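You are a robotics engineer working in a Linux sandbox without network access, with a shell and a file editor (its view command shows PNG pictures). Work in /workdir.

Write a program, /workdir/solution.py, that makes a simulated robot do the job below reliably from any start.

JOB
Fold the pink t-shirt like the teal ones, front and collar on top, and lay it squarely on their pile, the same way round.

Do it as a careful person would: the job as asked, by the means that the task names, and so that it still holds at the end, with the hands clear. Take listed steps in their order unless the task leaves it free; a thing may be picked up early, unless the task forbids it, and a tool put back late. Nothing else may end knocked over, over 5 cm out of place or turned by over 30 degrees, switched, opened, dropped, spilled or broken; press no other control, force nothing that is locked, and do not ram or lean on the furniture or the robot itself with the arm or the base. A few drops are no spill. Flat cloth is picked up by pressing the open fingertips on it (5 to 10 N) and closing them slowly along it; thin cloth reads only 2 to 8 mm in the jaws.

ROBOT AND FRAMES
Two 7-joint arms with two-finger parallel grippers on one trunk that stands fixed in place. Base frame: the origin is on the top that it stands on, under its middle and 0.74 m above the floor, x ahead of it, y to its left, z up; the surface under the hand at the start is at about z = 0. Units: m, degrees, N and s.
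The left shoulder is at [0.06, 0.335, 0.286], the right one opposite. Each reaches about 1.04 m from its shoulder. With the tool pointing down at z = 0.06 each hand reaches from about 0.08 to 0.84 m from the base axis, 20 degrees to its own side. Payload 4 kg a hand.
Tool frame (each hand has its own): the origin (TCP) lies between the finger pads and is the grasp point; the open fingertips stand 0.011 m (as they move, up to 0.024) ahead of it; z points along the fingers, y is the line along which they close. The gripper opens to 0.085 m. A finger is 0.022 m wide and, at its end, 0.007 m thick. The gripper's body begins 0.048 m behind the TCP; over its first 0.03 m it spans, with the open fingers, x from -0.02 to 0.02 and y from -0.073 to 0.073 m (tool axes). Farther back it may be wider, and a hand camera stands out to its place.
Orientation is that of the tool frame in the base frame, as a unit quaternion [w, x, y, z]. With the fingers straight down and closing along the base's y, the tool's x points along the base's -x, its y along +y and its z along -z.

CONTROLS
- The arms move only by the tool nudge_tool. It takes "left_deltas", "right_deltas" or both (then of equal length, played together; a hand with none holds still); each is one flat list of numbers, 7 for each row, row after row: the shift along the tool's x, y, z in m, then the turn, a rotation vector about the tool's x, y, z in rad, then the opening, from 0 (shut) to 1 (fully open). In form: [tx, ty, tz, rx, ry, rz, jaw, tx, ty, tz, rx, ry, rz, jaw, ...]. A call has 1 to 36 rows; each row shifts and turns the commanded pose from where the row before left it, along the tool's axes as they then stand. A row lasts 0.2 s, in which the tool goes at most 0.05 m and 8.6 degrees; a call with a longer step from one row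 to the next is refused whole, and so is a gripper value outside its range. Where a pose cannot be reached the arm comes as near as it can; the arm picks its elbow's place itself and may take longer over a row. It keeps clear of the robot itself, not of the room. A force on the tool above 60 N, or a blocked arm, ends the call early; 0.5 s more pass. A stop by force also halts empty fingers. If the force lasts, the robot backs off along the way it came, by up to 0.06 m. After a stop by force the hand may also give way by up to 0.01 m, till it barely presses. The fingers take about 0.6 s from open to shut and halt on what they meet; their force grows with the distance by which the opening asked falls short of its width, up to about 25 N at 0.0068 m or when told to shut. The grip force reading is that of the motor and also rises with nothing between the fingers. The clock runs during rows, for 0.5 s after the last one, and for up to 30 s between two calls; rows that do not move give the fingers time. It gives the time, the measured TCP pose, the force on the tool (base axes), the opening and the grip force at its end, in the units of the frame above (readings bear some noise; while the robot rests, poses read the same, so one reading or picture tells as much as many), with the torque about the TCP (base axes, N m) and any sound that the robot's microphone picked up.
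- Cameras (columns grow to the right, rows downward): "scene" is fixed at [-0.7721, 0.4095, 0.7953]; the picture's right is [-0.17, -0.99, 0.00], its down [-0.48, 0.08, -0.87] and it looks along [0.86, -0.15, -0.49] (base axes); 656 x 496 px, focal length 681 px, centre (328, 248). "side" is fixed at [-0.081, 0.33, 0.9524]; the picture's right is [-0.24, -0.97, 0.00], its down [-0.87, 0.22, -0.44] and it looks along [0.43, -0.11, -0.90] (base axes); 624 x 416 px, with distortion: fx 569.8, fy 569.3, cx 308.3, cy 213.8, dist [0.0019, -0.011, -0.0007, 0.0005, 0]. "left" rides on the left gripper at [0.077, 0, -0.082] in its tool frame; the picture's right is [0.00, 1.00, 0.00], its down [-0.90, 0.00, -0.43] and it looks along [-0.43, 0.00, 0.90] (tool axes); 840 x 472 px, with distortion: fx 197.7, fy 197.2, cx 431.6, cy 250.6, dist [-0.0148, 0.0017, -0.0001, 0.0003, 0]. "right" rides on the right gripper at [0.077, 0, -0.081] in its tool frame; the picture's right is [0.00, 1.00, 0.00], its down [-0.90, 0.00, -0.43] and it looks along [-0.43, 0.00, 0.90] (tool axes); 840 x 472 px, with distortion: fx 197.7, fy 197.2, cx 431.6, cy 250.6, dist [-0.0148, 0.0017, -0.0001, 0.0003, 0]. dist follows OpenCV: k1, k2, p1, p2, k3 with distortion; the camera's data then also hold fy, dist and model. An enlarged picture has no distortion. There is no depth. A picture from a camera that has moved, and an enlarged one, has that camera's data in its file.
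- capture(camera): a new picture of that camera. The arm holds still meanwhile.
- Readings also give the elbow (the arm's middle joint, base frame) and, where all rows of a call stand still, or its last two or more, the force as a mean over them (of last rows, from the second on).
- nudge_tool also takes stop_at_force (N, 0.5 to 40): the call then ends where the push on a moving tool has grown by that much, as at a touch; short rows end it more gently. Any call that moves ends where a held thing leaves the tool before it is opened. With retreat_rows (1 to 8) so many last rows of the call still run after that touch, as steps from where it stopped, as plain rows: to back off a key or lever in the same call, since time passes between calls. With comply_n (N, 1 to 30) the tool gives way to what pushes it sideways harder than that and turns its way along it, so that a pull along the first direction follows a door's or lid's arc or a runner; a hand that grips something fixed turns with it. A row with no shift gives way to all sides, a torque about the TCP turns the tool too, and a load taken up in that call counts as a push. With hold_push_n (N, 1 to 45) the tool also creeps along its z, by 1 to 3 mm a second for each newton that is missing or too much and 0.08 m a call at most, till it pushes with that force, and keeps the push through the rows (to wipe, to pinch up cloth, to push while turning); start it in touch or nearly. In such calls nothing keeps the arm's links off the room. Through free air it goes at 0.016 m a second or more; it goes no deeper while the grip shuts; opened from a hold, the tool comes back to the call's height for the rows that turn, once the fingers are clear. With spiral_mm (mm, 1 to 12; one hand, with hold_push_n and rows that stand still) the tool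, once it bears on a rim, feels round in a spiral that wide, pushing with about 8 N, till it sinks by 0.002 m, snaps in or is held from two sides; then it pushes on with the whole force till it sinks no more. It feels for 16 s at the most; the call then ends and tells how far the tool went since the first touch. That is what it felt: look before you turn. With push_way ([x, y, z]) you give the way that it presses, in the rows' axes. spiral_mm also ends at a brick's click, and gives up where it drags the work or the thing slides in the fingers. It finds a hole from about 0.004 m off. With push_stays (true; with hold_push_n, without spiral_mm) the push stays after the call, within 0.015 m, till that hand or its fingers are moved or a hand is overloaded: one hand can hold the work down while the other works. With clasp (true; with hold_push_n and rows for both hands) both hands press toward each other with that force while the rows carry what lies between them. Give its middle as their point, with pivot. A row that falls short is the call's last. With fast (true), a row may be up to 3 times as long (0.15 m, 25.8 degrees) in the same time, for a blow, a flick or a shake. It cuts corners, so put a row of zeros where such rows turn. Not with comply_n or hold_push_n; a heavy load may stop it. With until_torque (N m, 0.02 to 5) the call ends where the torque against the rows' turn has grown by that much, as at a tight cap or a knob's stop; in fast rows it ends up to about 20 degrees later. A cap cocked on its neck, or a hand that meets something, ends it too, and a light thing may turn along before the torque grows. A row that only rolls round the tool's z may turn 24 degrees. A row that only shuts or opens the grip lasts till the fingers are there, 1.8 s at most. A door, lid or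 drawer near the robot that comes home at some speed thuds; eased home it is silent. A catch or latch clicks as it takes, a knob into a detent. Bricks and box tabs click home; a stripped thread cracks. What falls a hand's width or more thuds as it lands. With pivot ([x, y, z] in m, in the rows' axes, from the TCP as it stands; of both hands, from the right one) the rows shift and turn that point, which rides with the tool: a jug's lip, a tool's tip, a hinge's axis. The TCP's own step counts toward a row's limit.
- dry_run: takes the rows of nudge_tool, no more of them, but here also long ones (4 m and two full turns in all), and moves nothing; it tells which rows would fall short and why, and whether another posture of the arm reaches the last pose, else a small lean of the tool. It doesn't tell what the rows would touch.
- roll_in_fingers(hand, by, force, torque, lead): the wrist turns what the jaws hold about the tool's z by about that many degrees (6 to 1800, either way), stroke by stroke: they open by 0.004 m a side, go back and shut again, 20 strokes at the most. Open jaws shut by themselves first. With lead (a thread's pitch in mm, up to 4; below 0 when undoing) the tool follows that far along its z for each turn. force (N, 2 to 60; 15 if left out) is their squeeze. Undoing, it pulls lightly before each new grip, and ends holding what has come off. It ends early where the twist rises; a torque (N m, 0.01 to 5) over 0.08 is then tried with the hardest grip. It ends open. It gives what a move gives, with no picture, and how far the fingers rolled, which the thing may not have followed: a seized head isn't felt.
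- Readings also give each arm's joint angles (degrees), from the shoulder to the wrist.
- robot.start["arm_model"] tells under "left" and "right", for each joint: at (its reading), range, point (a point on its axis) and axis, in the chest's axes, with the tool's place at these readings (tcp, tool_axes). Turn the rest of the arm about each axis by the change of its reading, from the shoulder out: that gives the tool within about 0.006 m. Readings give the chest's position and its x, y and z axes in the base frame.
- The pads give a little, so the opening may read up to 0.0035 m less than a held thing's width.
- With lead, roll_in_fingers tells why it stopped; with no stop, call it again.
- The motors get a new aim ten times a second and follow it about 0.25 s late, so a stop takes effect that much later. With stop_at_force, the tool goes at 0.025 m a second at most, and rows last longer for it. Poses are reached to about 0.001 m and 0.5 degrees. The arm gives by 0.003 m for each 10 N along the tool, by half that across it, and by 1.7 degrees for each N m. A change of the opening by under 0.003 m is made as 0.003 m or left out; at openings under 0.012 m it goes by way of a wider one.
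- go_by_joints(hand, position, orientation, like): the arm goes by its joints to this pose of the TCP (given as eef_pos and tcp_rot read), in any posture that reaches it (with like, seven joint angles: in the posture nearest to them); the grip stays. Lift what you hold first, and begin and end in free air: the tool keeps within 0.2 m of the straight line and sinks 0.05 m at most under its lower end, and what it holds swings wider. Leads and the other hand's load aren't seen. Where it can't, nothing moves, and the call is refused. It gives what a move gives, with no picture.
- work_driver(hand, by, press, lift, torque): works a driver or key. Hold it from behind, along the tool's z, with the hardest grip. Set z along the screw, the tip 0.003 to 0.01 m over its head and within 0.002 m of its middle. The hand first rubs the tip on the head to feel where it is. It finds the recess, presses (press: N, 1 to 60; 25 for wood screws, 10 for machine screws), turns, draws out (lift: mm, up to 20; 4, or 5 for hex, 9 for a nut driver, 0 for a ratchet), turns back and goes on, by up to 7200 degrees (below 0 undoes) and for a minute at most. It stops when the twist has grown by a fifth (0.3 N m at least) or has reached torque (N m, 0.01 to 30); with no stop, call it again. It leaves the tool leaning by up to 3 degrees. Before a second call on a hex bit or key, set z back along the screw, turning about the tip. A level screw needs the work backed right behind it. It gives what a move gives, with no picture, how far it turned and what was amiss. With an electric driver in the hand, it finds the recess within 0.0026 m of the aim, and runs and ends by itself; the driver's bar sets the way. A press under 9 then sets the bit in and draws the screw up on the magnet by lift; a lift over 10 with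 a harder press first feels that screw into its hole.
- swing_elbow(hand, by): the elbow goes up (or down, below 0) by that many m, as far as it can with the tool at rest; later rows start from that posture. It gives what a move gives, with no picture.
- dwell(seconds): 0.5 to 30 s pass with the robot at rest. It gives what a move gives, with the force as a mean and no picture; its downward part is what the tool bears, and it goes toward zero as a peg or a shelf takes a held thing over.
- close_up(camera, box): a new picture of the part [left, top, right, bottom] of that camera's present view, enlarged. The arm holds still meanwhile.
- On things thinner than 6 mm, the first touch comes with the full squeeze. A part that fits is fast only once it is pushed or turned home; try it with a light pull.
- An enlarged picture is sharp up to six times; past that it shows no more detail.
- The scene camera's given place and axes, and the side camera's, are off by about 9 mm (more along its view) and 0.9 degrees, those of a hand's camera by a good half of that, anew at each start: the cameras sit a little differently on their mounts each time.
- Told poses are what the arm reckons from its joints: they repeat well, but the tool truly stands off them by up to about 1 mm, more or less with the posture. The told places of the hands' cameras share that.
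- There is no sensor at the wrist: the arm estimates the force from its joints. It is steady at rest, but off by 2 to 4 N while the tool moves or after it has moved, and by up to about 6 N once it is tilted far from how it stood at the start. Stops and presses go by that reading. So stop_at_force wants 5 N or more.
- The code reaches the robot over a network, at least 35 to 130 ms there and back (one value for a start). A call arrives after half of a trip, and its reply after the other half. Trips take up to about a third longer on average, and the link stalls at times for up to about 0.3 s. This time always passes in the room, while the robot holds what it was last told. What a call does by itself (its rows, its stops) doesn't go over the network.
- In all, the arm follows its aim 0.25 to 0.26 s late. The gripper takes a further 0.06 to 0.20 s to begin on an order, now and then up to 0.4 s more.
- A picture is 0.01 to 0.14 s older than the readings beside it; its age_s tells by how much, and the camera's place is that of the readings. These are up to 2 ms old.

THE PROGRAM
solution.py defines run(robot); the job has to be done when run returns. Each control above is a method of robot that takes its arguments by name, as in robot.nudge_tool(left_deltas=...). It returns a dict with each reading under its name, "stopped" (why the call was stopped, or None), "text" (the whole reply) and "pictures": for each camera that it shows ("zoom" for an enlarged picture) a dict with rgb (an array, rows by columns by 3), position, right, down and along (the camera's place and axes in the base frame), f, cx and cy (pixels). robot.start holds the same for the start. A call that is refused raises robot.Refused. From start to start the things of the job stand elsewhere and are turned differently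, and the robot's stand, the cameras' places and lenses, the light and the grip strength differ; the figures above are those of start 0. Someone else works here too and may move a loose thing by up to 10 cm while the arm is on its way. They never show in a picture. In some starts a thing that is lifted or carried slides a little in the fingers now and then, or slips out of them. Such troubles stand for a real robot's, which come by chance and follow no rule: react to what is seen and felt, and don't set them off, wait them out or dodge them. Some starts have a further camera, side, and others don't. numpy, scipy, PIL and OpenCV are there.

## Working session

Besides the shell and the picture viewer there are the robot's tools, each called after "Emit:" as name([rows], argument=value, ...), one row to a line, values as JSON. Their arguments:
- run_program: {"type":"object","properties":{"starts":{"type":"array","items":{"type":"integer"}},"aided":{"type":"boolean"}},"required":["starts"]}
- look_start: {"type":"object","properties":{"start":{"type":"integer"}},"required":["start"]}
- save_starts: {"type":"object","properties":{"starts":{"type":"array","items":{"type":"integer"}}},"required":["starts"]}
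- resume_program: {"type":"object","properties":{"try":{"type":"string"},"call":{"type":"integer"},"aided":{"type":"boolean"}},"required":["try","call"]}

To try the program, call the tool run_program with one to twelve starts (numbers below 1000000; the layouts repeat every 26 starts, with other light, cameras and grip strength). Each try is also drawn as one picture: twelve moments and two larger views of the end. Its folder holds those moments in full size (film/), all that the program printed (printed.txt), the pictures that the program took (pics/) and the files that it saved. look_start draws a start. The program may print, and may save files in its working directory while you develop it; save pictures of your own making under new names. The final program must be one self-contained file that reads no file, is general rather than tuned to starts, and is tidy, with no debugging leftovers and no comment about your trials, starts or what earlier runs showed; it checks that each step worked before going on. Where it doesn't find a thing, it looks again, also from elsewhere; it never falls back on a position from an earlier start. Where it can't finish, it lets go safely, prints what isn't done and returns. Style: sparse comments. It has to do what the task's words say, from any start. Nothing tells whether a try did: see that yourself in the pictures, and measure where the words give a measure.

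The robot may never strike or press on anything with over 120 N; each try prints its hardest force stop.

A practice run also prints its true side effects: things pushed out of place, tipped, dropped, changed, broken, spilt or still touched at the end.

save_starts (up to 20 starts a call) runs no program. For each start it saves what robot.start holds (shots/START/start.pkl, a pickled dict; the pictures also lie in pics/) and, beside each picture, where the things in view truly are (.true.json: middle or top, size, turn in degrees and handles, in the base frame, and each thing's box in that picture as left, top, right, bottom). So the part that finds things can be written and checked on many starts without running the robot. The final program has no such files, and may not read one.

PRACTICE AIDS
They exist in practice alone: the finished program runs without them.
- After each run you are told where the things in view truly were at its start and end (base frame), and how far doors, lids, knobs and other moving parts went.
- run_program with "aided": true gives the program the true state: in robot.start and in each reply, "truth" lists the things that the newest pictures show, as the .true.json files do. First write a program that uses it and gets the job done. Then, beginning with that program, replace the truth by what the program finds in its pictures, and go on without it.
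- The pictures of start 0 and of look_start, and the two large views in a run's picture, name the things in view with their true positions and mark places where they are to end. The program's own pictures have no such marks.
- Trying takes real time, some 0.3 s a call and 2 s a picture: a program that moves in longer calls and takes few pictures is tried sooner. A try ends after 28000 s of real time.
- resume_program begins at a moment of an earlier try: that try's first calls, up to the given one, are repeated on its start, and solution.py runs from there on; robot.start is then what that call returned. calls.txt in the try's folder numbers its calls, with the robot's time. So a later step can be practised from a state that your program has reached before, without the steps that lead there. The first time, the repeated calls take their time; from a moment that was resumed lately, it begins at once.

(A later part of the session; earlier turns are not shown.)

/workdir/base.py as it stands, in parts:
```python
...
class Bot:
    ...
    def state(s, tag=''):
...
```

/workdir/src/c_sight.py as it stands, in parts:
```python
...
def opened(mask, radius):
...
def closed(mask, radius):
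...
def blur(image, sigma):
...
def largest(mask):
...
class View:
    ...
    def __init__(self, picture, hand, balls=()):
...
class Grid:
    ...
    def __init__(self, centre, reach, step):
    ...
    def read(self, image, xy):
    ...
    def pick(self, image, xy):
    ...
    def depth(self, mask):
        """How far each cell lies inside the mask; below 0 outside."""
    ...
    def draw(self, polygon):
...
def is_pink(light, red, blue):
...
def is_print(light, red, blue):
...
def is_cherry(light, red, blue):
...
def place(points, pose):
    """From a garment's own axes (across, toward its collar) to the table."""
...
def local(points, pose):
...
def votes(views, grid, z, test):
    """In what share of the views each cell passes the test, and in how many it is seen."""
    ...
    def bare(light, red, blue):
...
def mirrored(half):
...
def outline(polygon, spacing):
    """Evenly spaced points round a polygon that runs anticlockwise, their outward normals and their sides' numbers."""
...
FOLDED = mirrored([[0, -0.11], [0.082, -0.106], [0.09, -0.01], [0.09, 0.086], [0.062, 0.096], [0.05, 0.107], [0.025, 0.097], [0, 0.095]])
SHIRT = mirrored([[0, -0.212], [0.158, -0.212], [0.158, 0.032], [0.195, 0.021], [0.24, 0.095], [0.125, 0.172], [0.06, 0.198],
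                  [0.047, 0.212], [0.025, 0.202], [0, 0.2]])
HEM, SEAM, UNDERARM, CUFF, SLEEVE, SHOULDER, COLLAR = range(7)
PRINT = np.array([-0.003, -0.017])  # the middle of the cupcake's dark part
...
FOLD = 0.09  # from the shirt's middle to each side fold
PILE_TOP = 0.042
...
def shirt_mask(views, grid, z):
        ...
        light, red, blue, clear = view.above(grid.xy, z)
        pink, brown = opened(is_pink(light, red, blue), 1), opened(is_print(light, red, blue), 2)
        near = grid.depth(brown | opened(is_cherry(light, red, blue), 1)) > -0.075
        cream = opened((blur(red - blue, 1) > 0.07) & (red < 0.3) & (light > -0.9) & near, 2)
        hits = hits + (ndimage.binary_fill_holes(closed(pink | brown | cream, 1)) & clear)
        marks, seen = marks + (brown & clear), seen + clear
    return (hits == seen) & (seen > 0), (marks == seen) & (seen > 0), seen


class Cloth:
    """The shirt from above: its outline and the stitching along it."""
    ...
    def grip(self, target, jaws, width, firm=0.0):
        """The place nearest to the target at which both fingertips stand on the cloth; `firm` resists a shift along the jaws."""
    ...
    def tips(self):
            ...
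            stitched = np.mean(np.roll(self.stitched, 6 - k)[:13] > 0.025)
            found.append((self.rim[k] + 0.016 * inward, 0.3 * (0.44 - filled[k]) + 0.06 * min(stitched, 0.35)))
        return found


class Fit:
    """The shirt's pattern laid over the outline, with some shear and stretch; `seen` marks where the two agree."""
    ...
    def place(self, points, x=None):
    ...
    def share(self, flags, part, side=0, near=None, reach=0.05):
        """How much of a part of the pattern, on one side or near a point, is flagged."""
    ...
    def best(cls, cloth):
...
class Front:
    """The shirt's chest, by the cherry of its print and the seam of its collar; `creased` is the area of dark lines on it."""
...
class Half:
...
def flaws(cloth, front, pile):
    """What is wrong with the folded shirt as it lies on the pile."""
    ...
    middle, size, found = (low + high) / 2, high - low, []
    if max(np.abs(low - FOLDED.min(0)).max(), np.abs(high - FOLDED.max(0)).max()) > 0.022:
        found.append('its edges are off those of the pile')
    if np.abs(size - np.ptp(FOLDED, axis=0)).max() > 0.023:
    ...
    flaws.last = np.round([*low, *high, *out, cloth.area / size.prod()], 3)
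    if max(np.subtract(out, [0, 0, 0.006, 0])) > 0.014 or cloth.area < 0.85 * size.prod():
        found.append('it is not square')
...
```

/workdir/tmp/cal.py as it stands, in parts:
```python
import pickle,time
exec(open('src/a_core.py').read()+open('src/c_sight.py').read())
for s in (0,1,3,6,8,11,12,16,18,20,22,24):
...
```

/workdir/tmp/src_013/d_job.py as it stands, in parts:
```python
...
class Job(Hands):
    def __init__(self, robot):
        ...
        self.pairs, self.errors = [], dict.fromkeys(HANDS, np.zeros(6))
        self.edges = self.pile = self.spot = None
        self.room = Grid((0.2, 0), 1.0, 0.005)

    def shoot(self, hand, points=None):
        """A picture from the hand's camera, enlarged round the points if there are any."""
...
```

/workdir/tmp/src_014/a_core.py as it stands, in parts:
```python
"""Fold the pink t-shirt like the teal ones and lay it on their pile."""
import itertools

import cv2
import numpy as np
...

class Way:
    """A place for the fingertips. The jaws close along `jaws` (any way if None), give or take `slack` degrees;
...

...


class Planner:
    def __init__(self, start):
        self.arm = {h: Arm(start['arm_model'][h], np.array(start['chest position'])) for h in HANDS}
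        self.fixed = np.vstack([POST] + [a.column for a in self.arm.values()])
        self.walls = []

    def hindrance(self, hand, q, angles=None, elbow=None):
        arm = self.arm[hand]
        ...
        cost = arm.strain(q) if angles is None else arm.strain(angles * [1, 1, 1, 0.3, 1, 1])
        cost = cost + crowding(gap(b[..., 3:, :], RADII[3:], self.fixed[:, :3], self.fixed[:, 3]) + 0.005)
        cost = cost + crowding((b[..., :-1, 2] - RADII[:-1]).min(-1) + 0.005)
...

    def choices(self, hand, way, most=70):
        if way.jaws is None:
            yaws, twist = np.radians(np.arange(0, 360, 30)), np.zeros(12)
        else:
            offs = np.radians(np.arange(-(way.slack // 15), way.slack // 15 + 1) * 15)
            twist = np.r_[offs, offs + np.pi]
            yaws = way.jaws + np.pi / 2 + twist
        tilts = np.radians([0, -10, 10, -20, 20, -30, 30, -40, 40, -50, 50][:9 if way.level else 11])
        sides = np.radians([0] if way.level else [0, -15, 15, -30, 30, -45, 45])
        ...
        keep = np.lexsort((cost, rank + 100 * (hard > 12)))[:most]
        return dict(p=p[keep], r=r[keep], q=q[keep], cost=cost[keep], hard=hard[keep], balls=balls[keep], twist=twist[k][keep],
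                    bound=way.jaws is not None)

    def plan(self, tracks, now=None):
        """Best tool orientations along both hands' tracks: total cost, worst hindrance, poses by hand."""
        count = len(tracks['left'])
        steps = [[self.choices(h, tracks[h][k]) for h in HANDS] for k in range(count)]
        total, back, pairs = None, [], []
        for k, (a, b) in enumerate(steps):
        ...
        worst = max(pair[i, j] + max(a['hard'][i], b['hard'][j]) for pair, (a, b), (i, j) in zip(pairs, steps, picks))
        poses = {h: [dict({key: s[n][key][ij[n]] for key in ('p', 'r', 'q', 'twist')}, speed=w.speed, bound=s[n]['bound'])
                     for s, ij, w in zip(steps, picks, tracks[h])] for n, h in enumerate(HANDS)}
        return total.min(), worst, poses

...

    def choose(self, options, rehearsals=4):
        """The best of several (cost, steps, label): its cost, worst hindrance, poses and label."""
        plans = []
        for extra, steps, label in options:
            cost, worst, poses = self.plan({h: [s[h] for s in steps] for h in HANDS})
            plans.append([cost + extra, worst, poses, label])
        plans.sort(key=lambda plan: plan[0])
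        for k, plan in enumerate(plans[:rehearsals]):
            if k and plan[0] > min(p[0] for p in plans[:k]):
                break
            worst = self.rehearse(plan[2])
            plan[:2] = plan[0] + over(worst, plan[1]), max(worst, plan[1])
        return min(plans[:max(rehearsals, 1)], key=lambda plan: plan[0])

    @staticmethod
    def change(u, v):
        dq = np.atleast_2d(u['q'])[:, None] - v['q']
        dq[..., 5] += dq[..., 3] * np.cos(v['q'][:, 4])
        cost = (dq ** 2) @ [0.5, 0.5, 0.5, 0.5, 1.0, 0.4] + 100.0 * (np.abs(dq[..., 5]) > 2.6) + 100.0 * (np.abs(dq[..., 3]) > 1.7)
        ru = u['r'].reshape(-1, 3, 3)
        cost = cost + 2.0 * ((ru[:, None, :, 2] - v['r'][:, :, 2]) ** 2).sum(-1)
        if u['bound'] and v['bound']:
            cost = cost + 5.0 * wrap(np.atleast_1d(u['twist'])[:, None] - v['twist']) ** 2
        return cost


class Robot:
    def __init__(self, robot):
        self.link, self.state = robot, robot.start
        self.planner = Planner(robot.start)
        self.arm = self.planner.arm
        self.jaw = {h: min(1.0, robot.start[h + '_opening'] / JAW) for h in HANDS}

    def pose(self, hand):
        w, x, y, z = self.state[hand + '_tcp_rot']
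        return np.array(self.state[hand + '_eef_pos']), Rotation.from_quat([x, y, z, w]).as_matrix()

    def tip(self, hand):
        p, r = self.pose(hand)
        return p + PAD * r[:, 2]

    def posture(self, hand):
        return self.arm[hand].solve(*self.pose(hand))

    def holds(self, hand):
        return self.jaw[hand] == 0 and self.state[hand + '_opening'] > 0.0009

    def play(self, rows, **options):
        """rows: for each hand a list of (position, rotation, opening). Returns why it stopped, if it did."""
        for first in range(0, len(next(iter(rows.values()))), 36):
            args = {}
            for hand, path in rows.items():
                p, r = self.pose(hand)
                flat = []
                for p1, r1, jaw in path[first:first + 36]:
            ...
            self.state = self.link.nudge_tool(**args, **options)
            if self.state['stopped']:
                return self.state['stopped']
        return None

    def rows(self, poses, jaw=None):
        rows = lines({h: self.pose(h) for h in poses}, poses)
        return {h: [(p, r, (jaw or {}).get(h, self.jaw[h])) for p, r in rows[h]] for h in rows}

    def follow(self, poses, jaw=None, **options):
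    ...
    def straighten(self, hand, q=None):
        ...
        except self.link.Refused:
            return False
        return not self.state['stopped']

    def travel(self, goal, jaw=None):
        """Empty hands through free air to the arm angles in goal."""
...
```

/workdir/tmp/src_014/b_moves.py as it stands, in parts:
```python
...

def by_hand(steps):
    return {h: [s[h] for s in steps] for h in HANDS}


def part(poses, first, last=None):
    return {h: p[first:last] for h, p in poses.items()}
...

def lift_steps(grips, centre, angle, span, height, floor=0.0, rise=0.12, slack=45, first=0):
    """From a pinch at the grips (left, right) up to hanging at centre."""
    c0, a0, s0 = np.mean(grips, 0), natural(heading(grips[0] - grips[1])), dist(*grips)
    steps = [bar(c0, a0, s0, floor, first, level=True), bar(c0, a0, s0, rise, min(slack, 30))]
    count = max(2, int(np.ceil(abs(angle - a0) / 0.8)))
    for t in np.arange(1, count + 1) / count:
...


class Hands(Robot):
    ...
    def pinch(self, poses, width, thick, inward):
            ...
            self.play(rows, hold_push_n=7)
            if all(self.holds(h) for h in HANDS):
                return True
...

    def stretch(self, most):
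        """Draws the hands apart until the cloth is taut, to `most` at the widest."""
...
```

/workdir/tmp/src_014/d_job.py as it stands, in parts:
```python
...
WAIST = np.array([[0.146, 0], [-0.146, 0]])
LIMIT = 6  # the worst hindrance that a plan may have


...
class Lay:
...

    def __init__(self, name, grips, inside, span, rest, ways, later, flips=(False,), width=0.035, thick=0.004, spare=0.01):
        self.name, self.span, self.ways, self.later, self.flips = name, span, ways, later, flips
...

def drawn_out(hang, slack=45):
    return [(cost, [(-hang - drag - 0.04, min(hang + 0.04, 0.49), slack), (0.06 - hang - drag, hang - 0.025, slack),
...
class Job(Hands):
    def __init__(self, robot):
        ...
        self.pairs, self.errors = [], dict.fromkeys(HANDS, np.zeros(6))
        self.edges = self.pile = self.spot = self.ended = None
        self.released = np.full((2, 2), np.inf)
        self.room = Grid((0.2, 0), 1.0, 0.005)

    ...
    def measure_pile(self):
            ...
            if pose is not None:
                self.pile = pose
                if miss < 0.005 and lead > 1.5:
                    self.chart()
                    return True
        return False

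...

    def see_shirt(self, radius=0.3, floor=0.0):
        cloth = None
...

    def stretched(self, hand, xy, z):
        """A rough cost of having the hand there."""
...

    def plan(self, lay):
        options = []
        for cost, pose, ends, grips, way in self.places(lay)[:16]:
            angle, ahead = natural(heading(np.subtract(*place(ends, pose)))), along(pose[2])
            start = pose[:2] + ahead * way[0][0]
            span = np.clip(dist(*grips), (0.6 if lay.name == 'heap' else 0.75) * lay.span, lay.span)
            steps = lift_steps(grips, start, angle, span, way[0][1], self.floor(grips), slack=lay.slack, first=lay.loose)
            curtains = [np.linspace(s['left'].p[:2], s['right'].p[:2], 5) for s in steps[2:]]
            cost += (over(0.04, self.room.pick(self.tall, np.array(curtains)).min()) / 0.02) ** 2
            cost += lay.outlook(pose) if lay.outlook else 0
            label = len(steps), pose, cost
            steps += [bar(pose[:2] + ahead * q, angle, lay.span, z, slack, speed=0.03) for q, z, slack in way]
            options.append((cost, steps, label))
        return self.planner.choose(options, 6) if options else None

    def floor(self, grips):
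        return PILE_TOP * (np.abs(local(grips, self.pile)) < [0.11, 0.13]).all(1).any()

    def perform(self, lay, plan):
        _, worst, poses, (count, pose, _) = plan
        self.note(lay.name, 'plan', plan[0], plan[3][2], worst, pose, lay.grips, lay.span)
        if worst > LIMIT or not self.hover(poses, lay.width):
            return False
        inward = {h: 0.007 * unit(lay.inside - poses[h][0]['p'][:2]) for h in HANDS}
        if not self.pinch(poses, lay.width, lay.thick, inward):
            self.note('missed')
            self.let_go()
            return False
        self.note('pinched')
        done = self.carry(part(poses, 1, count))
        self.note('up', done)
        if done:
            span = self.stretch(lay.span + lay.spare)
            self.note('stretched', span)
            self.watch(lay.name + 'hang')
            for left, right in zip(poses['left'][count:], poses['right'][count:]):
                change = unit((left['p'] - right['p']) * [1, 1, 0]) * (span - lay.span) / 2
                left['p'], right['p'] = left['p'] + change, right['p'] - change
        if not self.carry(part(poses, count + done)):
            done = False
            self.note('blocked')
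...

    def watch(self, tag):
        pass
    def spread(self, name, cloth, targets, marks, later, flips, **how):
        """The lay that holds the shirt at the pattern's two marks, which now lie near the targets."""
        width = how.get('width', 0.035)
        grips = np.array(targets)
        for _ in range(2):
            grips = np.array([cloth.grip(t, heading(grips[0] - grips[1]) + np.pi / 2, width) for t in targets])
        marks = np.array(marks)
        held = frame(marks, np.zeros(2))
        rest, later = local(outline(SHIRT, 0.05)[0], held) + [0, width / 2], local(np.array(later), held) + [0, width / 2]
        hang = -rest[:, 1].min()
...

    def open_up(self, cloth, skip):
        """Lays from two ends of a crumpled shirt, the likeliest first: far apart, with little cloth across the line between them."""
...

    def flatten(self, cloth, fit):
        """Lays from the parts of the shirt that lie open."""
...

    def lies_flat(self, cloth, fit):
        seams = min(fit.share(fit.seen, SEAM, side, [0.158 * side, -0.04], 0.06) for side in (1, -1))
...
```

View /workdir/tmp/m.jpg

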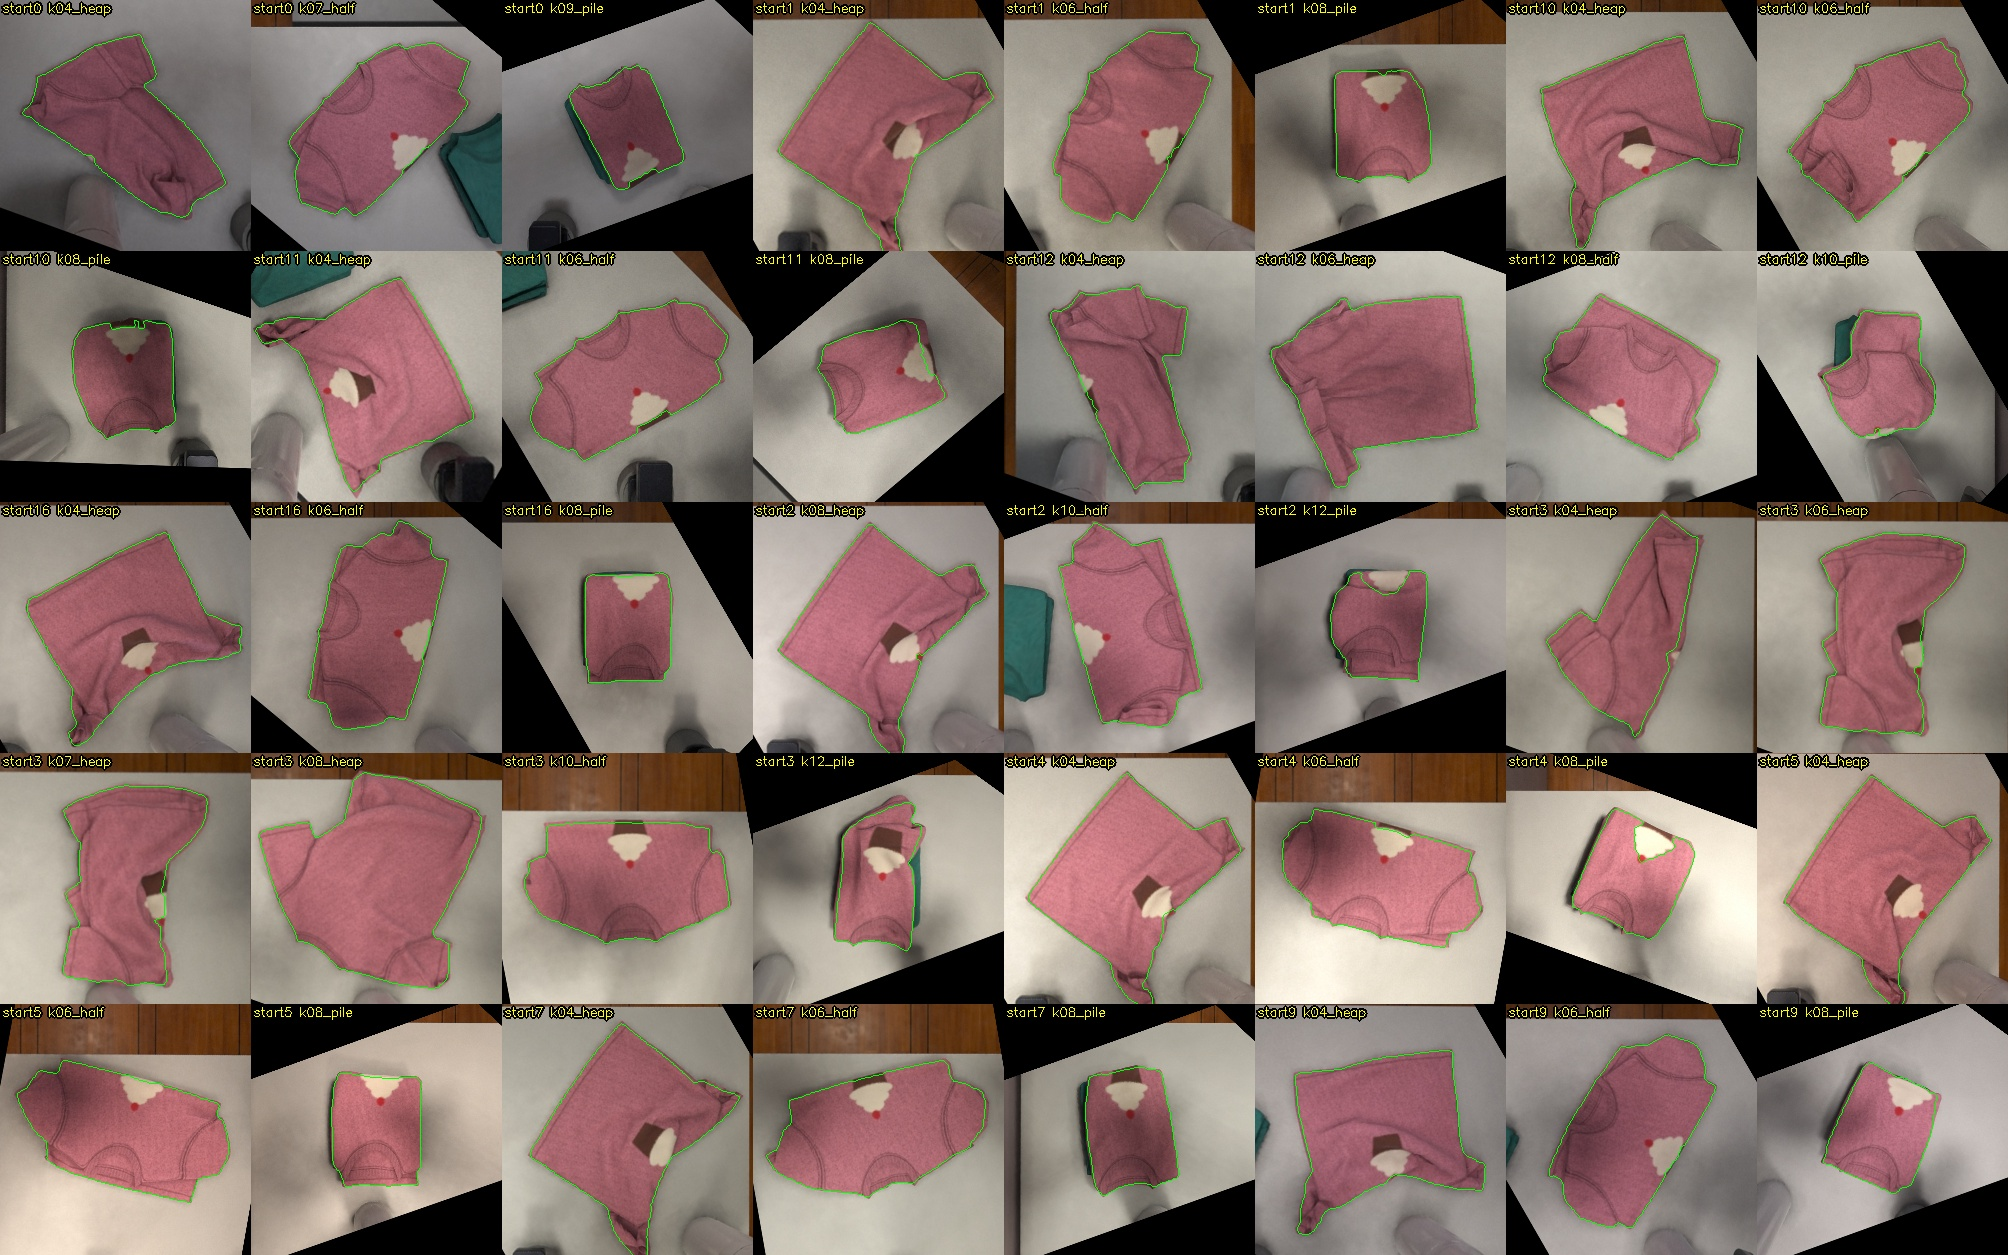

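```bash
cd /workdir; python3 - <<'EOF'
p='src/c_sight.py'; s=open(p).read()
old=s[s.index("        pink, brown = opened(is_pink"):s.index("        marks, seen = marks + (brown")]
s=s.replace(old,"""        pink, brown = opened(is_pink(light, red, blue), 1), opened(is_print(light, red, blue), 2)
        cream = opened((blur(red - blue, 1) > 0.08) & (red < 0.3) & (light > -0.9), 2) & (grid.depth(brown) > -0.06)
        round_cherry = pink & (grid.depth(largest(opened(is_cherry(light, red, blue), 2))) > -0.088)
        if round_cherry.any():
            cream |= grid.draw(cv2.convexHull(np.float32(grid.xy[round_cherry]))[:, 0])
        hits = hits + (ndimage.binary_fill_holes(closed(pink | brown | cream, 1)) & clear)
""")
s=s.replace("cloth.area < 0.85 * size.prod()","cloth.area < 0.84 * size.prod()")
s=s.replace("""    if max(np.abs(low - FOLDED.min(0)).max(), np.abs(high - FOLDED.max(0)).max()) > 0.022:
""","""    bare = opened(votes(cloth.views, cloth.grid, PILE_TOP - 0.006, is_teal)[0] > 0.9, 1) & (cloth.grid.depth(cloth.mask) < -0.03)
    if max(np.abs(low - FOLDED.min(0)).max(), np.abs(high - FOLDED.max(0)).max()) > 0.022 or bare.sum() > 100:
""")
open(p,'w').write(s)

p='src/a_core.py'; s=open(p).read()
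s=s.replace("""        self.fixed = np.vstack([POST] + [a.column for a in self.arm.values()])
""","""        self.fixed = np.vstack([POST] + [a.column for a in self.arm.values()])
        self.shun = {h: np.vstack([POST, self.arm[h].column, self.arm[other].column + [0, 0, 0.04, 0.02]])
                     for h, other in zip(HANDS, HANDS[::-1])}
""")
s=s.replace("gap(b[..., 3:, :], RADII[3:], self.fixed[:, :3], self.fixed[:, 3])","gap(b[..., 3:, :], RADII[3:], self.shun[hand][:, :3], self.shun[hand][:, 3])")
s=s.replace("""            if self.state['stopped']:
                return self.state['stopped']
        return None
""","""            if self.state['stopped']:
                self.note('STOP', self.state['text'][:300])
                return self.state['stopped']
            if not options and max(dist(self.pose(h)[0], path[:first + 36][-1][0]) for h, path in rows.items()) > 0.025:
                self.note('SHORT', self.state['text'][:400])
                return 'the hand fell short'
        return None
""")
s=s.replace("""            return False
        return not self.state['stopped']
""","""            return False
        self.note('STOPJ', self.state['text'][:300]) if self.state['stopped'] else None
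        return not self.state['stopped']
""")
open(p,'w').write(s)

p='src/b_moves.py'; s=open(p).read()
s=s.replace("def lift_steps(grips, centre, angle, span, height, floor=0.0, rise=0.12, slack=45, first=0):","def lift_steps(grips, centre, angle, span, height, floors=(0, 0), rise=0.12, slack=45, first=0):")
s=s.replace("""    steps = [bar(c0, a0, s0, floor, first, level=True), bar(c0, a0, s0, rise, min(slack, 30))]
""","""    steps = [bar(c0, a0, s0, 0, first, level=True), bar(c0, a0, s0, rise + max(floors), min(slack, 30))]
    for way, floor in zip(steps[0].values(), floors):
        way.p[2] = floor
""")
s=s.replace("""    def stretch(self, most):""","""    def put_back(self, poses):
        \"\"\"Returns along the poses to just above the first.\"\"\"
        here = np.argmin(sum(dist([pose['p'] for pose in poses[h]], self.pose(h)[0]) for h in HANDS))
        self.carry({h: poses[h][max(here - 1, 1):0:-1] + [dict(poses[h][0], p=poses[h][0]['p'] + 0.04 * UP)] for h in HANDS})

    def stretch(self, most):""")
open(p,'w').write(s)

p='src/d_job.py'; s=open(p).read()
i=s.index('    def see_shirt('); j=s.index('    def stretched(')
s=s[:i]+'''    def on_pile(self, xy, rim=0.0):
        return (np.abs(local(xy, self.pile)) < FOLDED.max(0) + rim).all(-1)

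    def see_shirt(self, radius):
        for attempt in range(3):
            views = self.look(self.spot, radius)
            cloth = Cloth(views, self.spot, self.edges)
            if cloth.found and self.on_pile(cloth.cells, 0.02).mean() > 0.7:
                cloth = Cloth(views, self.spot, self.edges, PILE_TOP + 0.012)
            if cloth.found and cloth.hidden.mean() < 0.04 + 0.1 * attempt:
                self.spot = cloth.centre
                break
            spot = self.spot_shirt(self.overview(0.4 * attempt) if not cloth.found else [self.shoot(h) for h in HANDS])
            self.spot, radius = self.spot if spot is None else spot, radius + 0.05
        stray = opened((votes(views, self.room, 0.025, is_teal)[0] > 0.9) & (np.minimum(self.free, self.edge) > 0.025), 1)
        if stray.sum() * self.room.step ** 2 > 0.001:
            self.note('pile moved')
            self.measure_pile()
        return cloth if cloth.found else None

'''+s[j:]
s=s.replace("""                self.pile = pose
                if miss < 0.005 and lead > 1.5:
                    self.chart()
                    return True
""","""                self.pile = pose
                self.chart()
                if miss < 0.004 and lead > 1.6:
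                    return True
""")
i=s.index('    def plan(self, lay):'); j=s.index('    def watch(')
s=s[:i]+'''    def plan(self, lay):
        options = []
        for cost, pose, ends, grips, way in self.places(lay)[:16]:
            angle, ahead = natural(heading(np.subtract(*place(ends, pose)))), along(pose[2])
            span = min(dist(*grips) + 0.02, lay.span)
            floors = PILE_TOP * self.on_pile(grips, 0.035)
            steps = lift_steps(grips, pose[:2] + ahead * way[0][0], angle, span, way[0][1], floors, slack=lay.slack, first=lay.loose)
            curtains = [np.linspace(s['left'].p[:2], s['right'].p[:2], 5) for s in steps[2:]]
            cost += (over(0.04, self.room.pick(self.tall, np.array(curtains)).min()) / 0.02) ** 2 + lay.outlook(pose)
            options.append((cost, steps, [bar(pose[:2] + ahead * q, angle, lay.span, z, slack, speed=0.03) for q, z, slack in way], pose))
        return self.planner.choose(options, 6) if options else None

    def perform(self, lay, plan):
        """Picks the shirt up, draws it taut and lays it down. Tells whether both hands held it all the way."""
        poses, count = plan.poses, len(plan.lift)
        self.note(lay.name, 'plan', plan.cost, plan.worst, plan.end, lay.grips, lay.span)
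        if not self.hover(poses, lay.width):
            self.note('no hover')
            return False
        if not self.pinch(poses, lay.width, lay.thick, {h: 0.007 * unit(lay.inside - poses[h][0]['p'][:2]) for h in HANDS}):
            self.note('missed')
            self.let_go()
            return False
        self.note('pinched')
        done = self.carry(part(poses, 1, count))
        self.note('up', done)
        if done:
            span = self.stretch(lay.span + lay.spare)
            self.note('stretched', span)
            self.watch(lay.name + 'hang')
            done = self.holding() or lay.name != 'pile'
        if done:
            rest = self.planner.respan(plan, span - lay.span)
            done = self.carry(part(rest, 1)) or max(self.tip(h)[2] for h in HANDS) < 0.11
        if done:
            self.spot = place(lay.rest.mean(0), plan.end)
        elif any(self.holds(h) for h in HANDS):
            self.note('back')
            self.put_back(poses)
        done = done and self.holding()
        self.note('laid', done)
        self.released = np.array([self.tip(h)[:2] for h in HANDS])
        self.let_go(at(along(plan.end[2]), 0) * lay.sweep, lay.width)
        return done

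'''+s[j:]
i=s.index('    def open_up('); j=s.index('    def flatten(')
s=s[:i]+'''    def pull_apart(self, cloth, a, b):
        span = max(0.33, dist(a, b))
        rest = outline(np.array([[-0.16, -0.33], [0.16, -0.33], [span / 2 + 0.02, 0.02], [-span / 2 - 0.02, 0.02]]), 0.05)[0]
        return Lay('ends', [a, b], cloth.centre, span, rest, drawn_out(0.38), [CORNERS - [0, 0.11]], (False, True),
                   width=0.045, thick=0.02 if cloth.floor else 0.01, loose=30)

    def open_up(self, cloth):
        """Lays from two ends of a crumpled shirt, the likeliest first: well apart, with most cloth to one side of them."""
        tips = [(p, worth - 0.06 * (dist(self.released, p).min() < 0.06) - 0.1 * (dist(self.missed, p).min() < 0.03))
                for p, worth in cloth.tips() if self.room.pick(self.edge, p) > 0.008 and self.room.pick(self.tall, p) > 0.03]
        pairs = []
        for (a, first), (b, second) in itertools.combinations(tips, 2):
            apart, across = dist(a, b), np.mean((cloth.cells - a) @ perp(b - a) > 0)
            if 0.13 < apart < 0.5:
                pairs.append((2.5 * min(apart, 0.18) + 0.5 * min(apart, 0.3) + first + second - over(min(across, 1 - across), 0.25), a, b))
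        for _, a, b in sorted(pairs, key=lambda pair: -pair[0])[:6]:
            yield self.pull_apart(cloth, a, b)

    def unfold(self, cloth, half):
        """The lay that opens a badly halved shirt again, from its sleeves."""
        cells = local(cloth.cells, half.pose)
        ends = np.array([cells[np.argmax(cells @ [side, 0.15])] for side in (1, -1)])
        if np.abs(ends[:, 0]).min() > 0.185:
            yield self.pull_apart(cloth, *(cloth.grip(end, half.pose[2], 0.045) for end in place(ends, half.pose)))

'''+s[j:]
i=s.index('    def lies_flat(')
s=s[:i]+'''    @staticmethod
    def lies_flat(cloth, fit):
        seams = min(fit.share(fit.seen, SEAM, side, [0.158 * side, -0.04], 0.06) for side in (1, -1))
        return (fit.cover > 0.88 and fit.x[4] > -0.06 and seams > 0.7 and fit.share(fit.seen, SHOULDER) > 0.6
                and len(cloth.print) > 330 and dist(cloth.print.mean(0), fit.place(PRINT)) < 0.022)

    def halve(self, grips, chest):
        """The lay that takes the shirt up across its middle and draws the hem half under."""
        rest = outline(mirrored([[0, 0], [0.2, 0], *SHIRT[4:6], [0.158, 0.212], [0, 0.212]]), 0.05)[0]
        folds = [0, 0.0175] - np.array([[[FOLD, 0.012], [FOLD, 0.2]], [[-FOLD, 0.012], [-FOLD, 0.2]]])

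        def outlook(pose):
            options = [(cost, [lift[0], lift[-1]], down[-1:], end) for side, fold in zip((1, -1), folds)
                       for cost, lift, down, end in self.stackings(place(fold, pose), side, 0.216)]
            return self.planner.choose(options, 0).cost / 2 + 20 * (dist(place([0, -0.1], pose), self.shunned) < 0.06)

        return Lay('half', grips, chest, dist(*WAIST), [0, 0.0175] - rest, drawn_out(0.2, 15), folds,
                   spare=0.008, sweep=0.008, slack=30, loose=0, outlook=outlook)

    def stackings(self, grips, side, length):
        """Ways to lay the halved shirt, held along one side fold, on the pile: the far flap goes down first, outside
        down; the middle comes back over it and draws the near flap under."""
        span, end, P = dist(*grips), FOLD - PINCH / 2, self.P
        way = [(P['land'], end + 0.27), (P['xr'] + 0.02, P['hr'] + 0.018), (P['xr'], P['hr']), (P['xr'] + 0.05, P['hr'] - 0.012),
               (-0.07, 0.068), (0, 0.02)]
        spots = [place([side * (end + q), 0.0105 + (span - length) / 2], self.pile) for q, _ in way]
        for k in (1, -1):
            angle = natural(self.pile[2] + np.pi * (k > 0))
            yield (crooked(angle) + crooked(heading(np.subtract(*grips[::k]))),
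                   lift_steps(grips[::k], spots[0], angle, span, PILE_TOP + way[0][1], rise=0.24, slack=15),
                   [bar(spot, angle, span, PILE_TOP + z, 15, speed=0.025) for spot, (_, z) in zip(spots, way)],
                   np.r_[spots[-1], self.pile[2] - side * np.pi / 2])

    def stack(self, half):
        """The lay onto the pile and its plan. At the collar end the pinch has to catch both the shoulder and the hem."""
        options = []
        for side in (1, -1):
            top = min(half.ends[side] - 0.012, half.shoulders[side] + 0.006)
            risk = 3 * (not half.hem_shows[side]) + 3 * (half.widths[-side] < 0.19)
            options += [(cost + risk, *rest) for cost, *rest in
                        self.stackings(place([[side * FOLD, 0.012], [side * FOLD, top]], half.pose), side, half.length)]
        plan = self.planner.choose(options)
        grips = [way.p[:2] for way in plan.lift[0].values()]
        lay = Lay('pile', grips, np.mean(grips, 0), dist(*grips), np.array([[0, -FOLD]]), thick=0.008, spare=0.006, sweep=self.P['sweep'])
        return lay, plan

    def next_lays(self, cloth, front):
        """What may be done with the shirt as it lies, the most useful first, each with its plan."""
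        half = Half(cloth, front)
        self.note('half', half.found, half.good, *[half.__dict__.get(k) for k in ('shoulders', 'ends', 'skew', 'length', 'waist')])
        if half.good and self.measure_pile():
            yield self.stack(half)
        self.shunned = cloth.centre if half.good else np.full(2, np.inf)
        for lay in self.table_lays(cloth, half):
            if self.history[-2:] != [lay.name] * 2 or lay.name == 'ends':
                yield lay, self.plan(lay)

    def table_lays(self, cloth, half):
        if half.good:
            yield self.halve(place(WAIST + [0, 0.014], half.pose), place([0, 0.1], half.pose))
        if half.found:
            if self.history[-1:] == ['half']:
                self.crease += np.clip(np.mean(list(half.shoulders.values())) - 0.196, -0.008, 0.008) / 2
            yield from self.unfold(cloth, half)
        fit = Fit.best(cloth)
        self.note('state', fit.score, fit.cover, fit.stray, fit.x, len(cloth.print))
        if self.lies_flat(cloth, fit):
            targets = fit.place(WAIST + [0, local(cloth.print.mean(0), fit.pose)[1] - PRINT[1] + self.crease])
            yield self.halve([cloth.grip(t, heading(targets[0] - targets[1]) + np.pi / 2, PINCH, 3) for t in targets], fit.place([0, 0.1]))
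        if not half.found:
            yield from self.flatten(cloth, fit)
        yield from self.open_up(cloth)

    def work(self):
        """Looks and lays until the shirt lies neatly on the pile. Returns what is not done, or None."""
        if not self.survey():
            return 'the pink shirt or the teal pile was not found'
        radius = 0.18
        while True:
            cloth = self.see_shirt(radius)
            if cloth is None:
                return 'the pink shirt is out of sight'
            front = Front(cloth)
            wrong = flaws(cloth, front, self.pile) if cloth.floor else ['it is not on the pile']
            self.note('flaws', wrong, cloth.floor and flaws.last)
            if not wrong:
                return None
            if len(self.history) >= MOST_LAYS or self.late():
                return 'the pink shirt is not finished: ' + '; '.join(wrong)
            lay, plan = next(((lay, plan) for lay, plan in self.next_lays(cloth, front) if self.sound(lay, plan)), (None, None))
            if lay is None:
                return 'the pink shirt lies where the hands cannot take it up: ' + '; '.join(wrong)
            done = self.perform(lay, plan)
            self.history.append(lay.name)
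            self.missed = np.full((1, 2), np.inf) if done else np.vstack([self.missed, lay.grips])
            radius = {'pile': 0.2, 'half': 0.25}.get(lay.name, 0.3) if done else 0.3

    def sound(self, lay, plan):
        self.note('option', lay.name, plan and plan.worst)
        return plan and plan.worst <= LIMIT

    def late(self):
        return False
'''
s=s.replace("""LIMIT = 6  # the worst hindrance that a plan may have
""","""PINCH = 0.035  # the opening from which flat cloth is pinched
LIMIT = 6  # the worst hindrance that a plan may have
MOST_LAYS = 30
""")
i=s.index("    def __init__(self, name, grips"); j=s.index("def drawn_out")
s=s[:i]+'''    def __init__(self, name, grips, inside, span, rest, ways=(), later=(), flips=(False,), width=PINCH, thick=0.004, spare=0.01,
                 sweep=0.0, slack=45, loose=15, outlook=lambda pose: 0):
        self.name, self.inside, self.span, self.ways, self.later, self.flips = name, inside, span, ways, later, flips
        self.width, self.thick, self.spare, self.sweep = width, thick, spare, sweep
        self.slack, self.loose, self.outlook = slack, loose, outlook
        self.rest = np.vstack([rest, (rest[::3] + rest.mean(0)) / 2, rest.mean(0)])
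        start = frame(np.array(grips), inside)
        self.grips = np.array(sorted(grips, key=lambda grip: local(grip, start)[0]))


'''+s[j:]
s=s.replace("""        self.edges = self.pile = self.spot = self.ended = None
        self.released = np.full((2, 2), np.inf)
""","""        self.edges = self.pile = self.spot = None
        self.released, self.missed, self.shunned = np.full((2, 2), np.inf), np.full((1, 2), np.inf), np.full(2, np.inf)
        self.history, self.crease = [], 0.002
""")
s=s.replace("""        width = how.get('width', 0.035)
        grips = np.array(targets)
        for _ in range(2):
            grips = np.array([cloth.grip(t, heading(grips[0] - grips[1]) + np.pi / 2, width) for t in targets])
""","""        grips = np.array(targets)
        for _ in range(2):
            grips = np.array([cloth.grip(t, heading(grips[0] - grips[1]) + np.pi / 2, PINCH) for t in targets])
""").replace("held) + [0, width / 2], local(np.array(later), held) + [0, width / 2]","held) + [0, PINCH / 2], local(np.array(later), held) + [0, PINCH / 2]")
open(p,'w').write(s)

p='src/c_sight.py'; s=open(p).read()
s=s.replace("0.3 * (0.44 - filled[k]) + 0.06 * min(stitched, 0.35)","0.15 * (0.44 - filled[k]) + 0.04 * min(stitched, 0.35)")
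open(p,'w').write(s)

p='src/a_core.py'; s=open(p).read()
i=s.index("    def choose(self"); j=s.index("    @staticmethod\n    def change")
s=s[:i]+'''    def choose(self, options, rehearsals=4):
        """The best Plan for several options, each a cost, the steps up, the steps down and the end pose."""
        plans = []
        for extra, lift, down, end in options:
            cost, worst, poses = self.plan(lift + down)
            plans.append(Plan(cost + extra, worst, poses, lift, down, end))
        plans.sort(key=lambda plan: plan.cost)
        for k, plan in enumerate(plans[:rehearsals]):
            if k and plan.cost > min(p.cost for p in plans[:k]):
                break
            worst = self.rehearse(plan.poses)
            plans[k] = plan._replace(cost=plan.cost + over(worst, plan.worst), worst=max(worst, plan.worst))
        return min(plans[:max(rehearsals, 1)], key=lambda plan: plan.cost)

    def respan(self, plan, change):
        """The plan's poses on the way down, with the hands farther apart by `change`."""
        out = unit(plan.down[0]['left'].p - plan.down[0]['right'].p) * change / 2
        shift, count = {'left': out, 'right': -out}, len(plan.lift)
        if change > -0.04:
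            return {h: [dict(pose, p=pose['p'] + shift[h]) for pose in plan.poses[h][count:]] for h in HANDS}
        steps = [{h: way._replace(p=way.p + shift[h]) for h, way in step.items()} for step in plan.down]
        return self.plan(steps, {h: plan.poses[h][count - 1] for h in HANDS})[2]

'''+s[j:]
s=s.replace('''    def plan(self, tracks, now=None):
        """Best tool orientations along both hands' tracks: total cost, worst hindrance, poses by hand."""
        count = len(tracks['left'])
        steps = [[self.choices(h, tracks[h][k]) for h in HANDS] for k in range(count)]
''','''    def plan(self, ways, now=None):
        """Best tool orientations for a list of both hands' ways: total cost, worst hindrance, poses by hand."""
        steps = [[self.choices(h, way[h]) for h in HANDS] for way in ways]
''').replace("speed=w.speed, bound=s[n]['bound'])\n                     for s, ij, w in zip(steps, picks, tracks[h])]","speed=way[h].speed, bound=s[n]['bound'])\n                     for s, ij, way in zip(steps, picks, ways)]")
i=s.index("class Way:"); j=s.index("class Planner:")
s=s[:i]+'''# A place for the fingertips: the jaws close along `jaws`, give or take `slack` degrees; `level` keeps both tips at one height.
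Way = namedtuple('Way', 'p jaws slack level speed', defaults=(False, 0.04))
Plan = namedtuple('Plan', 'cost worst poses lift down end')


'''+s[j:]
s=s.replace("import itertools\n","import itertools\nfrom collections import namedtuple\n")
s=s.replace("""        if way.jaws is None:
            yaws, twist = np.radians(np.arange(0, 360, 30)), np.zeros(12)
        else:
            offs = np.radians(np.arange(-(way.slack // 15), way.slack // 15 + 1) * 15)
            twist = np.r_[offs, offs + np.pi]
            yaws = way.jaws + np.pi / 2 + twist
""","""        offs = np.radians(np.arange(-way.slack, way.slack + 1, 15))
        twist = np.r_[offs, offs + np.pi]
        yaws = way.jaws + np.pi / 2 + twist
""")
s=s.replace("twist=twist[k][keep],\n                    bound=way.jaws is not None)","twist=twist[k][keep])").replace(", bound=s[n]['bound'])",")")
s=s.replace("""        if u['bound'] and v['bound']:
            cost = cost + 5.0 * wrap(np.atleast_1d(u['twist'])[:, None] - v['twist']) ** 2
        return cost
""","""        return cost + 5.0 * wrap(np.atleast_1d(u['twist'])[:, None] - v['twist']) ** 2
""")
s=s.replace("""    def play(self""","""    def holding(self):
        return all(self.holds(h) for h in HANDS)

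    def play(self""")
open(p,'w').write(s)
p='src/b_moves.py'; s=open(p).read()
s=s.replace("all(self.holds(h) for h in HANDS)","self.holding()")
s=s.replace("""def by_hand(steps):
    return {h: [s[h] for s in steps] for h in HANDS}


""","")
open(p,'w').write(s)
p='src/d_job.py'; s=open(p).read()
s=s.replace("self.carry(part(rest, 1))","self.carry(rest)")
open(p,'w').write(s)
EOF
cat mock/sim.py; cat mock/all.sh
```

```text
"""Runs solution.py against the kinematic mock with drawn pictures and scripted cloth."""
import sys,os,pickle,time; sys.path[:0]=['/workdir','/workdir/mock']
import numpy as np, cv2, mockbot, solution as S
cv2.setNumThreads(1)
W,X=pickle.load(open('/workdir/mock/world.pkl','rb')); NOISE=S.blur(np.random.default_rng(1).normal(size=(600,600)),1.5)
class M(mockbot.Mock):
    def __init__(s,n):
        super().__init__(n); s.w=W[n%26]; s.cloth=1; s.face=int(os.environ.get('FACE',1)); s.shirt=('heap',s.w['heap'],1,0.01); s.mount={}
        for h in S.HANDS:
            p,R=s.arm[h].fk(s.q[h])[:2]; c=s.start['pictures'][h]; s.mount[h]=R.T@(c['position']-p),R.T@np.array([c['right'],c['down'],c['along']]).T
        s.start['pictures']={h:s.start['pictures'][h] for h in S.HANDS}
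    def moved(s,jaws,o):
        for h,j in jaws.items(): s.open[h]=max(j*0.085,0.004)
    def render(s,h,f,cx,cy):
        p,R=s.arm[h].fk(s.q[h])[:2]; eye=p+R@s.mount[h][0]; A=R@s.mount[h][1]; u,v=np.meshgrid(np.arange(840),np.arange(472))
        d=np.dstack([(u-cx)/f,(v-cy)/f,u*0+1])@A.T; hit=lambda z:eye[:2]+d[...,:2]*((z-eye[2])/np.minimum(d[...,2],-1e-3))[...,None]
        xy=hit(0); im=np.zeros((472,840,3))+[90,45,15]; im[xy@s.w['wall'][0]>s.w['wall'][1]]=[130,108,108]; im[S.margin(s.w['edges'],xy)>0]=170
        im*=(1+0.2*cv2.remap(NOISE,*np.float32((xy[...,0]*300+300,xy[...,1]*300+300)),1))[...,None]
        for name,pose,m,z in sorted([('teal',s.w['pile'],1,0.012),('teal',s.w['pile'],1,0.024),('teal',s.w['pile'],1,0.036),s.shirt],key=lambda t:t[3]):
            l=np.float32((S.local(hit(z),pose)*[m,1]+0.45)*1000); k=cv2.remap(np.uint8(X[name][1]),l[...,0],l[...,1],0)>0; im[k]=cv2.remap(X[name][0],l[...,0],l[...,1],1)[k]
        return dict(rgb=np.uint8(im.clip(0,255)),position=eye.tolist(),right=A[:,0].tolist(),down=A[:,1].tolist(),along=A[:,2].tolist(),f=f,cx=cx,cy=cy)
    def capture(s,camera):
        c=s.start['pictures'][camera]; return dict(s.reading(),pictures={camera:s.render(camera,c['f'],c['cx'],c['cy'])})
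    def close_up(s,camera,box):
        assert 0<=box[0]<box[2]<=840 and 0<=box[1]<box[3]<=472 and all(type(b) is int for b in box)
        c=s.start['pictures'][camera]; k=min(840/(box[2]-box[0]),472/(box[3]-box[1]))
        return dict(s.reading(),pictures={'zoom':s.render(camera,c['f']*k,420+(c['cx']-(box[0]+box[2])/2)*k,236+(c['cy']-(box[1]+box[3])/2)*k)})
def effect(job,lay,pose,before):
    m=job.link; name,old,mir,z=m.shirt; tips=np.array([job.mock_end[h][:2] for h in S.HANDS]); grips=np.array([before[h][:2] for h in S.HANDS])
    if lay.name=='heap': m.shirt=('cuffs' if m.face else 'cuffsback',pose,1,0.006); return
    if 'pile' in lay.name: m.shirt=('folded',m.w['pile'],1,0.056); return
    if lay.name=='half': m.shirt=('halved',np.r_[S.place([0,0.0175],pose),pose[2]+np.pi],1,0.006); return
    flip=np.sign(S.local(grips[0],lay.start)[0])!=np.sign(S.local(tips[0],pose)[0])
    if 'cuffs' in name: old=np.r_[S.place([0,-0.09],old),old[2]]
    pts=S.local(S.place(np.array([[0,0],[0,1.]]),old),lay.start)
    a,b=S.place(pts*[-1 if flip else 1,1]+[0,lay.width/2],pose); front=(name in('flat','cuffs'))!=flip
    m.shirt=('flat' if front else 'back',np.r_[a,S.heading(b-a)],1,0.004)
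perform,let_go=S.Job.perform,S.Job.let_go
def p2(job,lay,plan):
    ok=perform(job,lay,plan)
    if ok: effect(job,lay,plan[3][1],{h:plan[2][h][0]['p'] for h in S.HANDS})
    m=job.link; g=S.Grid((0.25,0),0.7,0.004); im=np.zeros(g.xy.shape[:2]+(3,),np.uint8)+60; im[g.xy@m.w['wall'][0]>m.w['wall'][1]]=(90,90,140); im[S.margin(m.w['edges'],g.xy)>0]=200
    im[g.draw(S.place(S.FOLDED,m.w['pile']))]=(120,130,20); l=np.float32((S.local(g.xy,m.shirt[1])+0.45)*1000); k=cv2.remap(np.uint8(X[m.shirt[0]][1]),l[...,0],l[...,1],0)>0; im[k]=cv2.remap(X[m.shirt[0]][0],l[...,0],l[...,1],1)[k][:,::-1]
    for c,r in (((0.06,0.335),0.047),((0.06,-0.335),0.047),((0.01,0),0.05)): im[S.dist(g.xy,c)<r]=255
    for h,c in zip(S.HANDS,((0,0,255),(255,0,0))):
        P=np.int32((np.array([x['p'][:2]+S.PAD*x['r'][:2,2] for x in plan[2][h]])-g.corner)/g.step); cv2.polylines(im,[P],False,c); cv2.circle(im,tuple(map(int,P[0])),3,c)
    im=np.ascontiguousarray(np.swapaxes(im,0,1)[::-1,::-1])[60:290]; cv2.putText(im,f'{os.getcwd().split("start")[-1]} {lay.name} {plan[1]:.1f}',(2,14),0,.5,(0,255,255)); cv2.imwrite(f'p{job.count:02d}.png',im)
    if plan[1]>4 and os.environ.get('DBG'):
        poses=plan[2]; P=job.planner; rows=S.lines({h:(poses[h][0]['p'],poses[h][0]['r']) for h in S.HANDS},poses,pace=0.06,swing=0.25); B=[]; np.set_printoptions(linewidth=200,suppress=True)
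        for h in S.HANDS:
            q=P.arm[h].solve(*(np.array(x) for x in zip(*rows[h]))); a,e=P.arm[h].drift(rows[h],poses[h][0]['q']); c,b=P.hindrance(h,q,a,e); B.append(b); k=c.argmax()
            print(lay.name,h,c.round(0).astype(int),'worst',np.degrees(a[k]).round(),'usual',np.degrees(q[k]).round(),'elbow',e[k].round(2),'p',rows[h][k][0].round(2),'strain',P.arm[h].strain(a[k]*[1,1,1,.3,1,1]).round(1))
        print('gap',(S.gap(B[0],S.RADII,B[1],S.RADII)*1000).astype(int))
    return ok
def l2(job,*a,**k): job.mock_end={h:job.tip(h) for h in S.HANDS}; return let_go(job,*a,**k)
S.Job.perform,S.Job.let_go=p2,l2
if __name__=='__main__':
  for n in map(int,sys.argv[1:]):
    d=f'/workdir/tmp/mk/start{n}'; os.system(f'rm -rf {d}; mkdir -p {d}'); os.chdir(d); m=M(n); t=time.time(); S.run(m)
    print(n,'robot',round(m.t),'real',round(time.time()-t),' '.join((lambda w:f'{w[1]}:{float(w[3]):.0f}/{float(w[4]):.0f}/{float(w[5]):.1f}' if w[2]=='plan' and w[1]!='no' else ' '.join(w[1:5]))(l.split()) for l in open('log.txt') if ' plan ' in l),flush=True)
export OMP_NUM_THREADS=1
python3 /workdir/mock/sim.py 0 2 4 6 8 10 12 14 16 18 20 22 24 > /workdir/tmp/a.txt 2>&1 &
python3 /workdir/mock/sim.py 1 3 5 7 9 11 13 15 17 19 21 23 25 > /workdir/tmp/b.txt 2>&1; wait
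cat /workdir/tmp/a.txt /workdir/tmp/b.txt | grep -v '^done' | cut -c1-260
```

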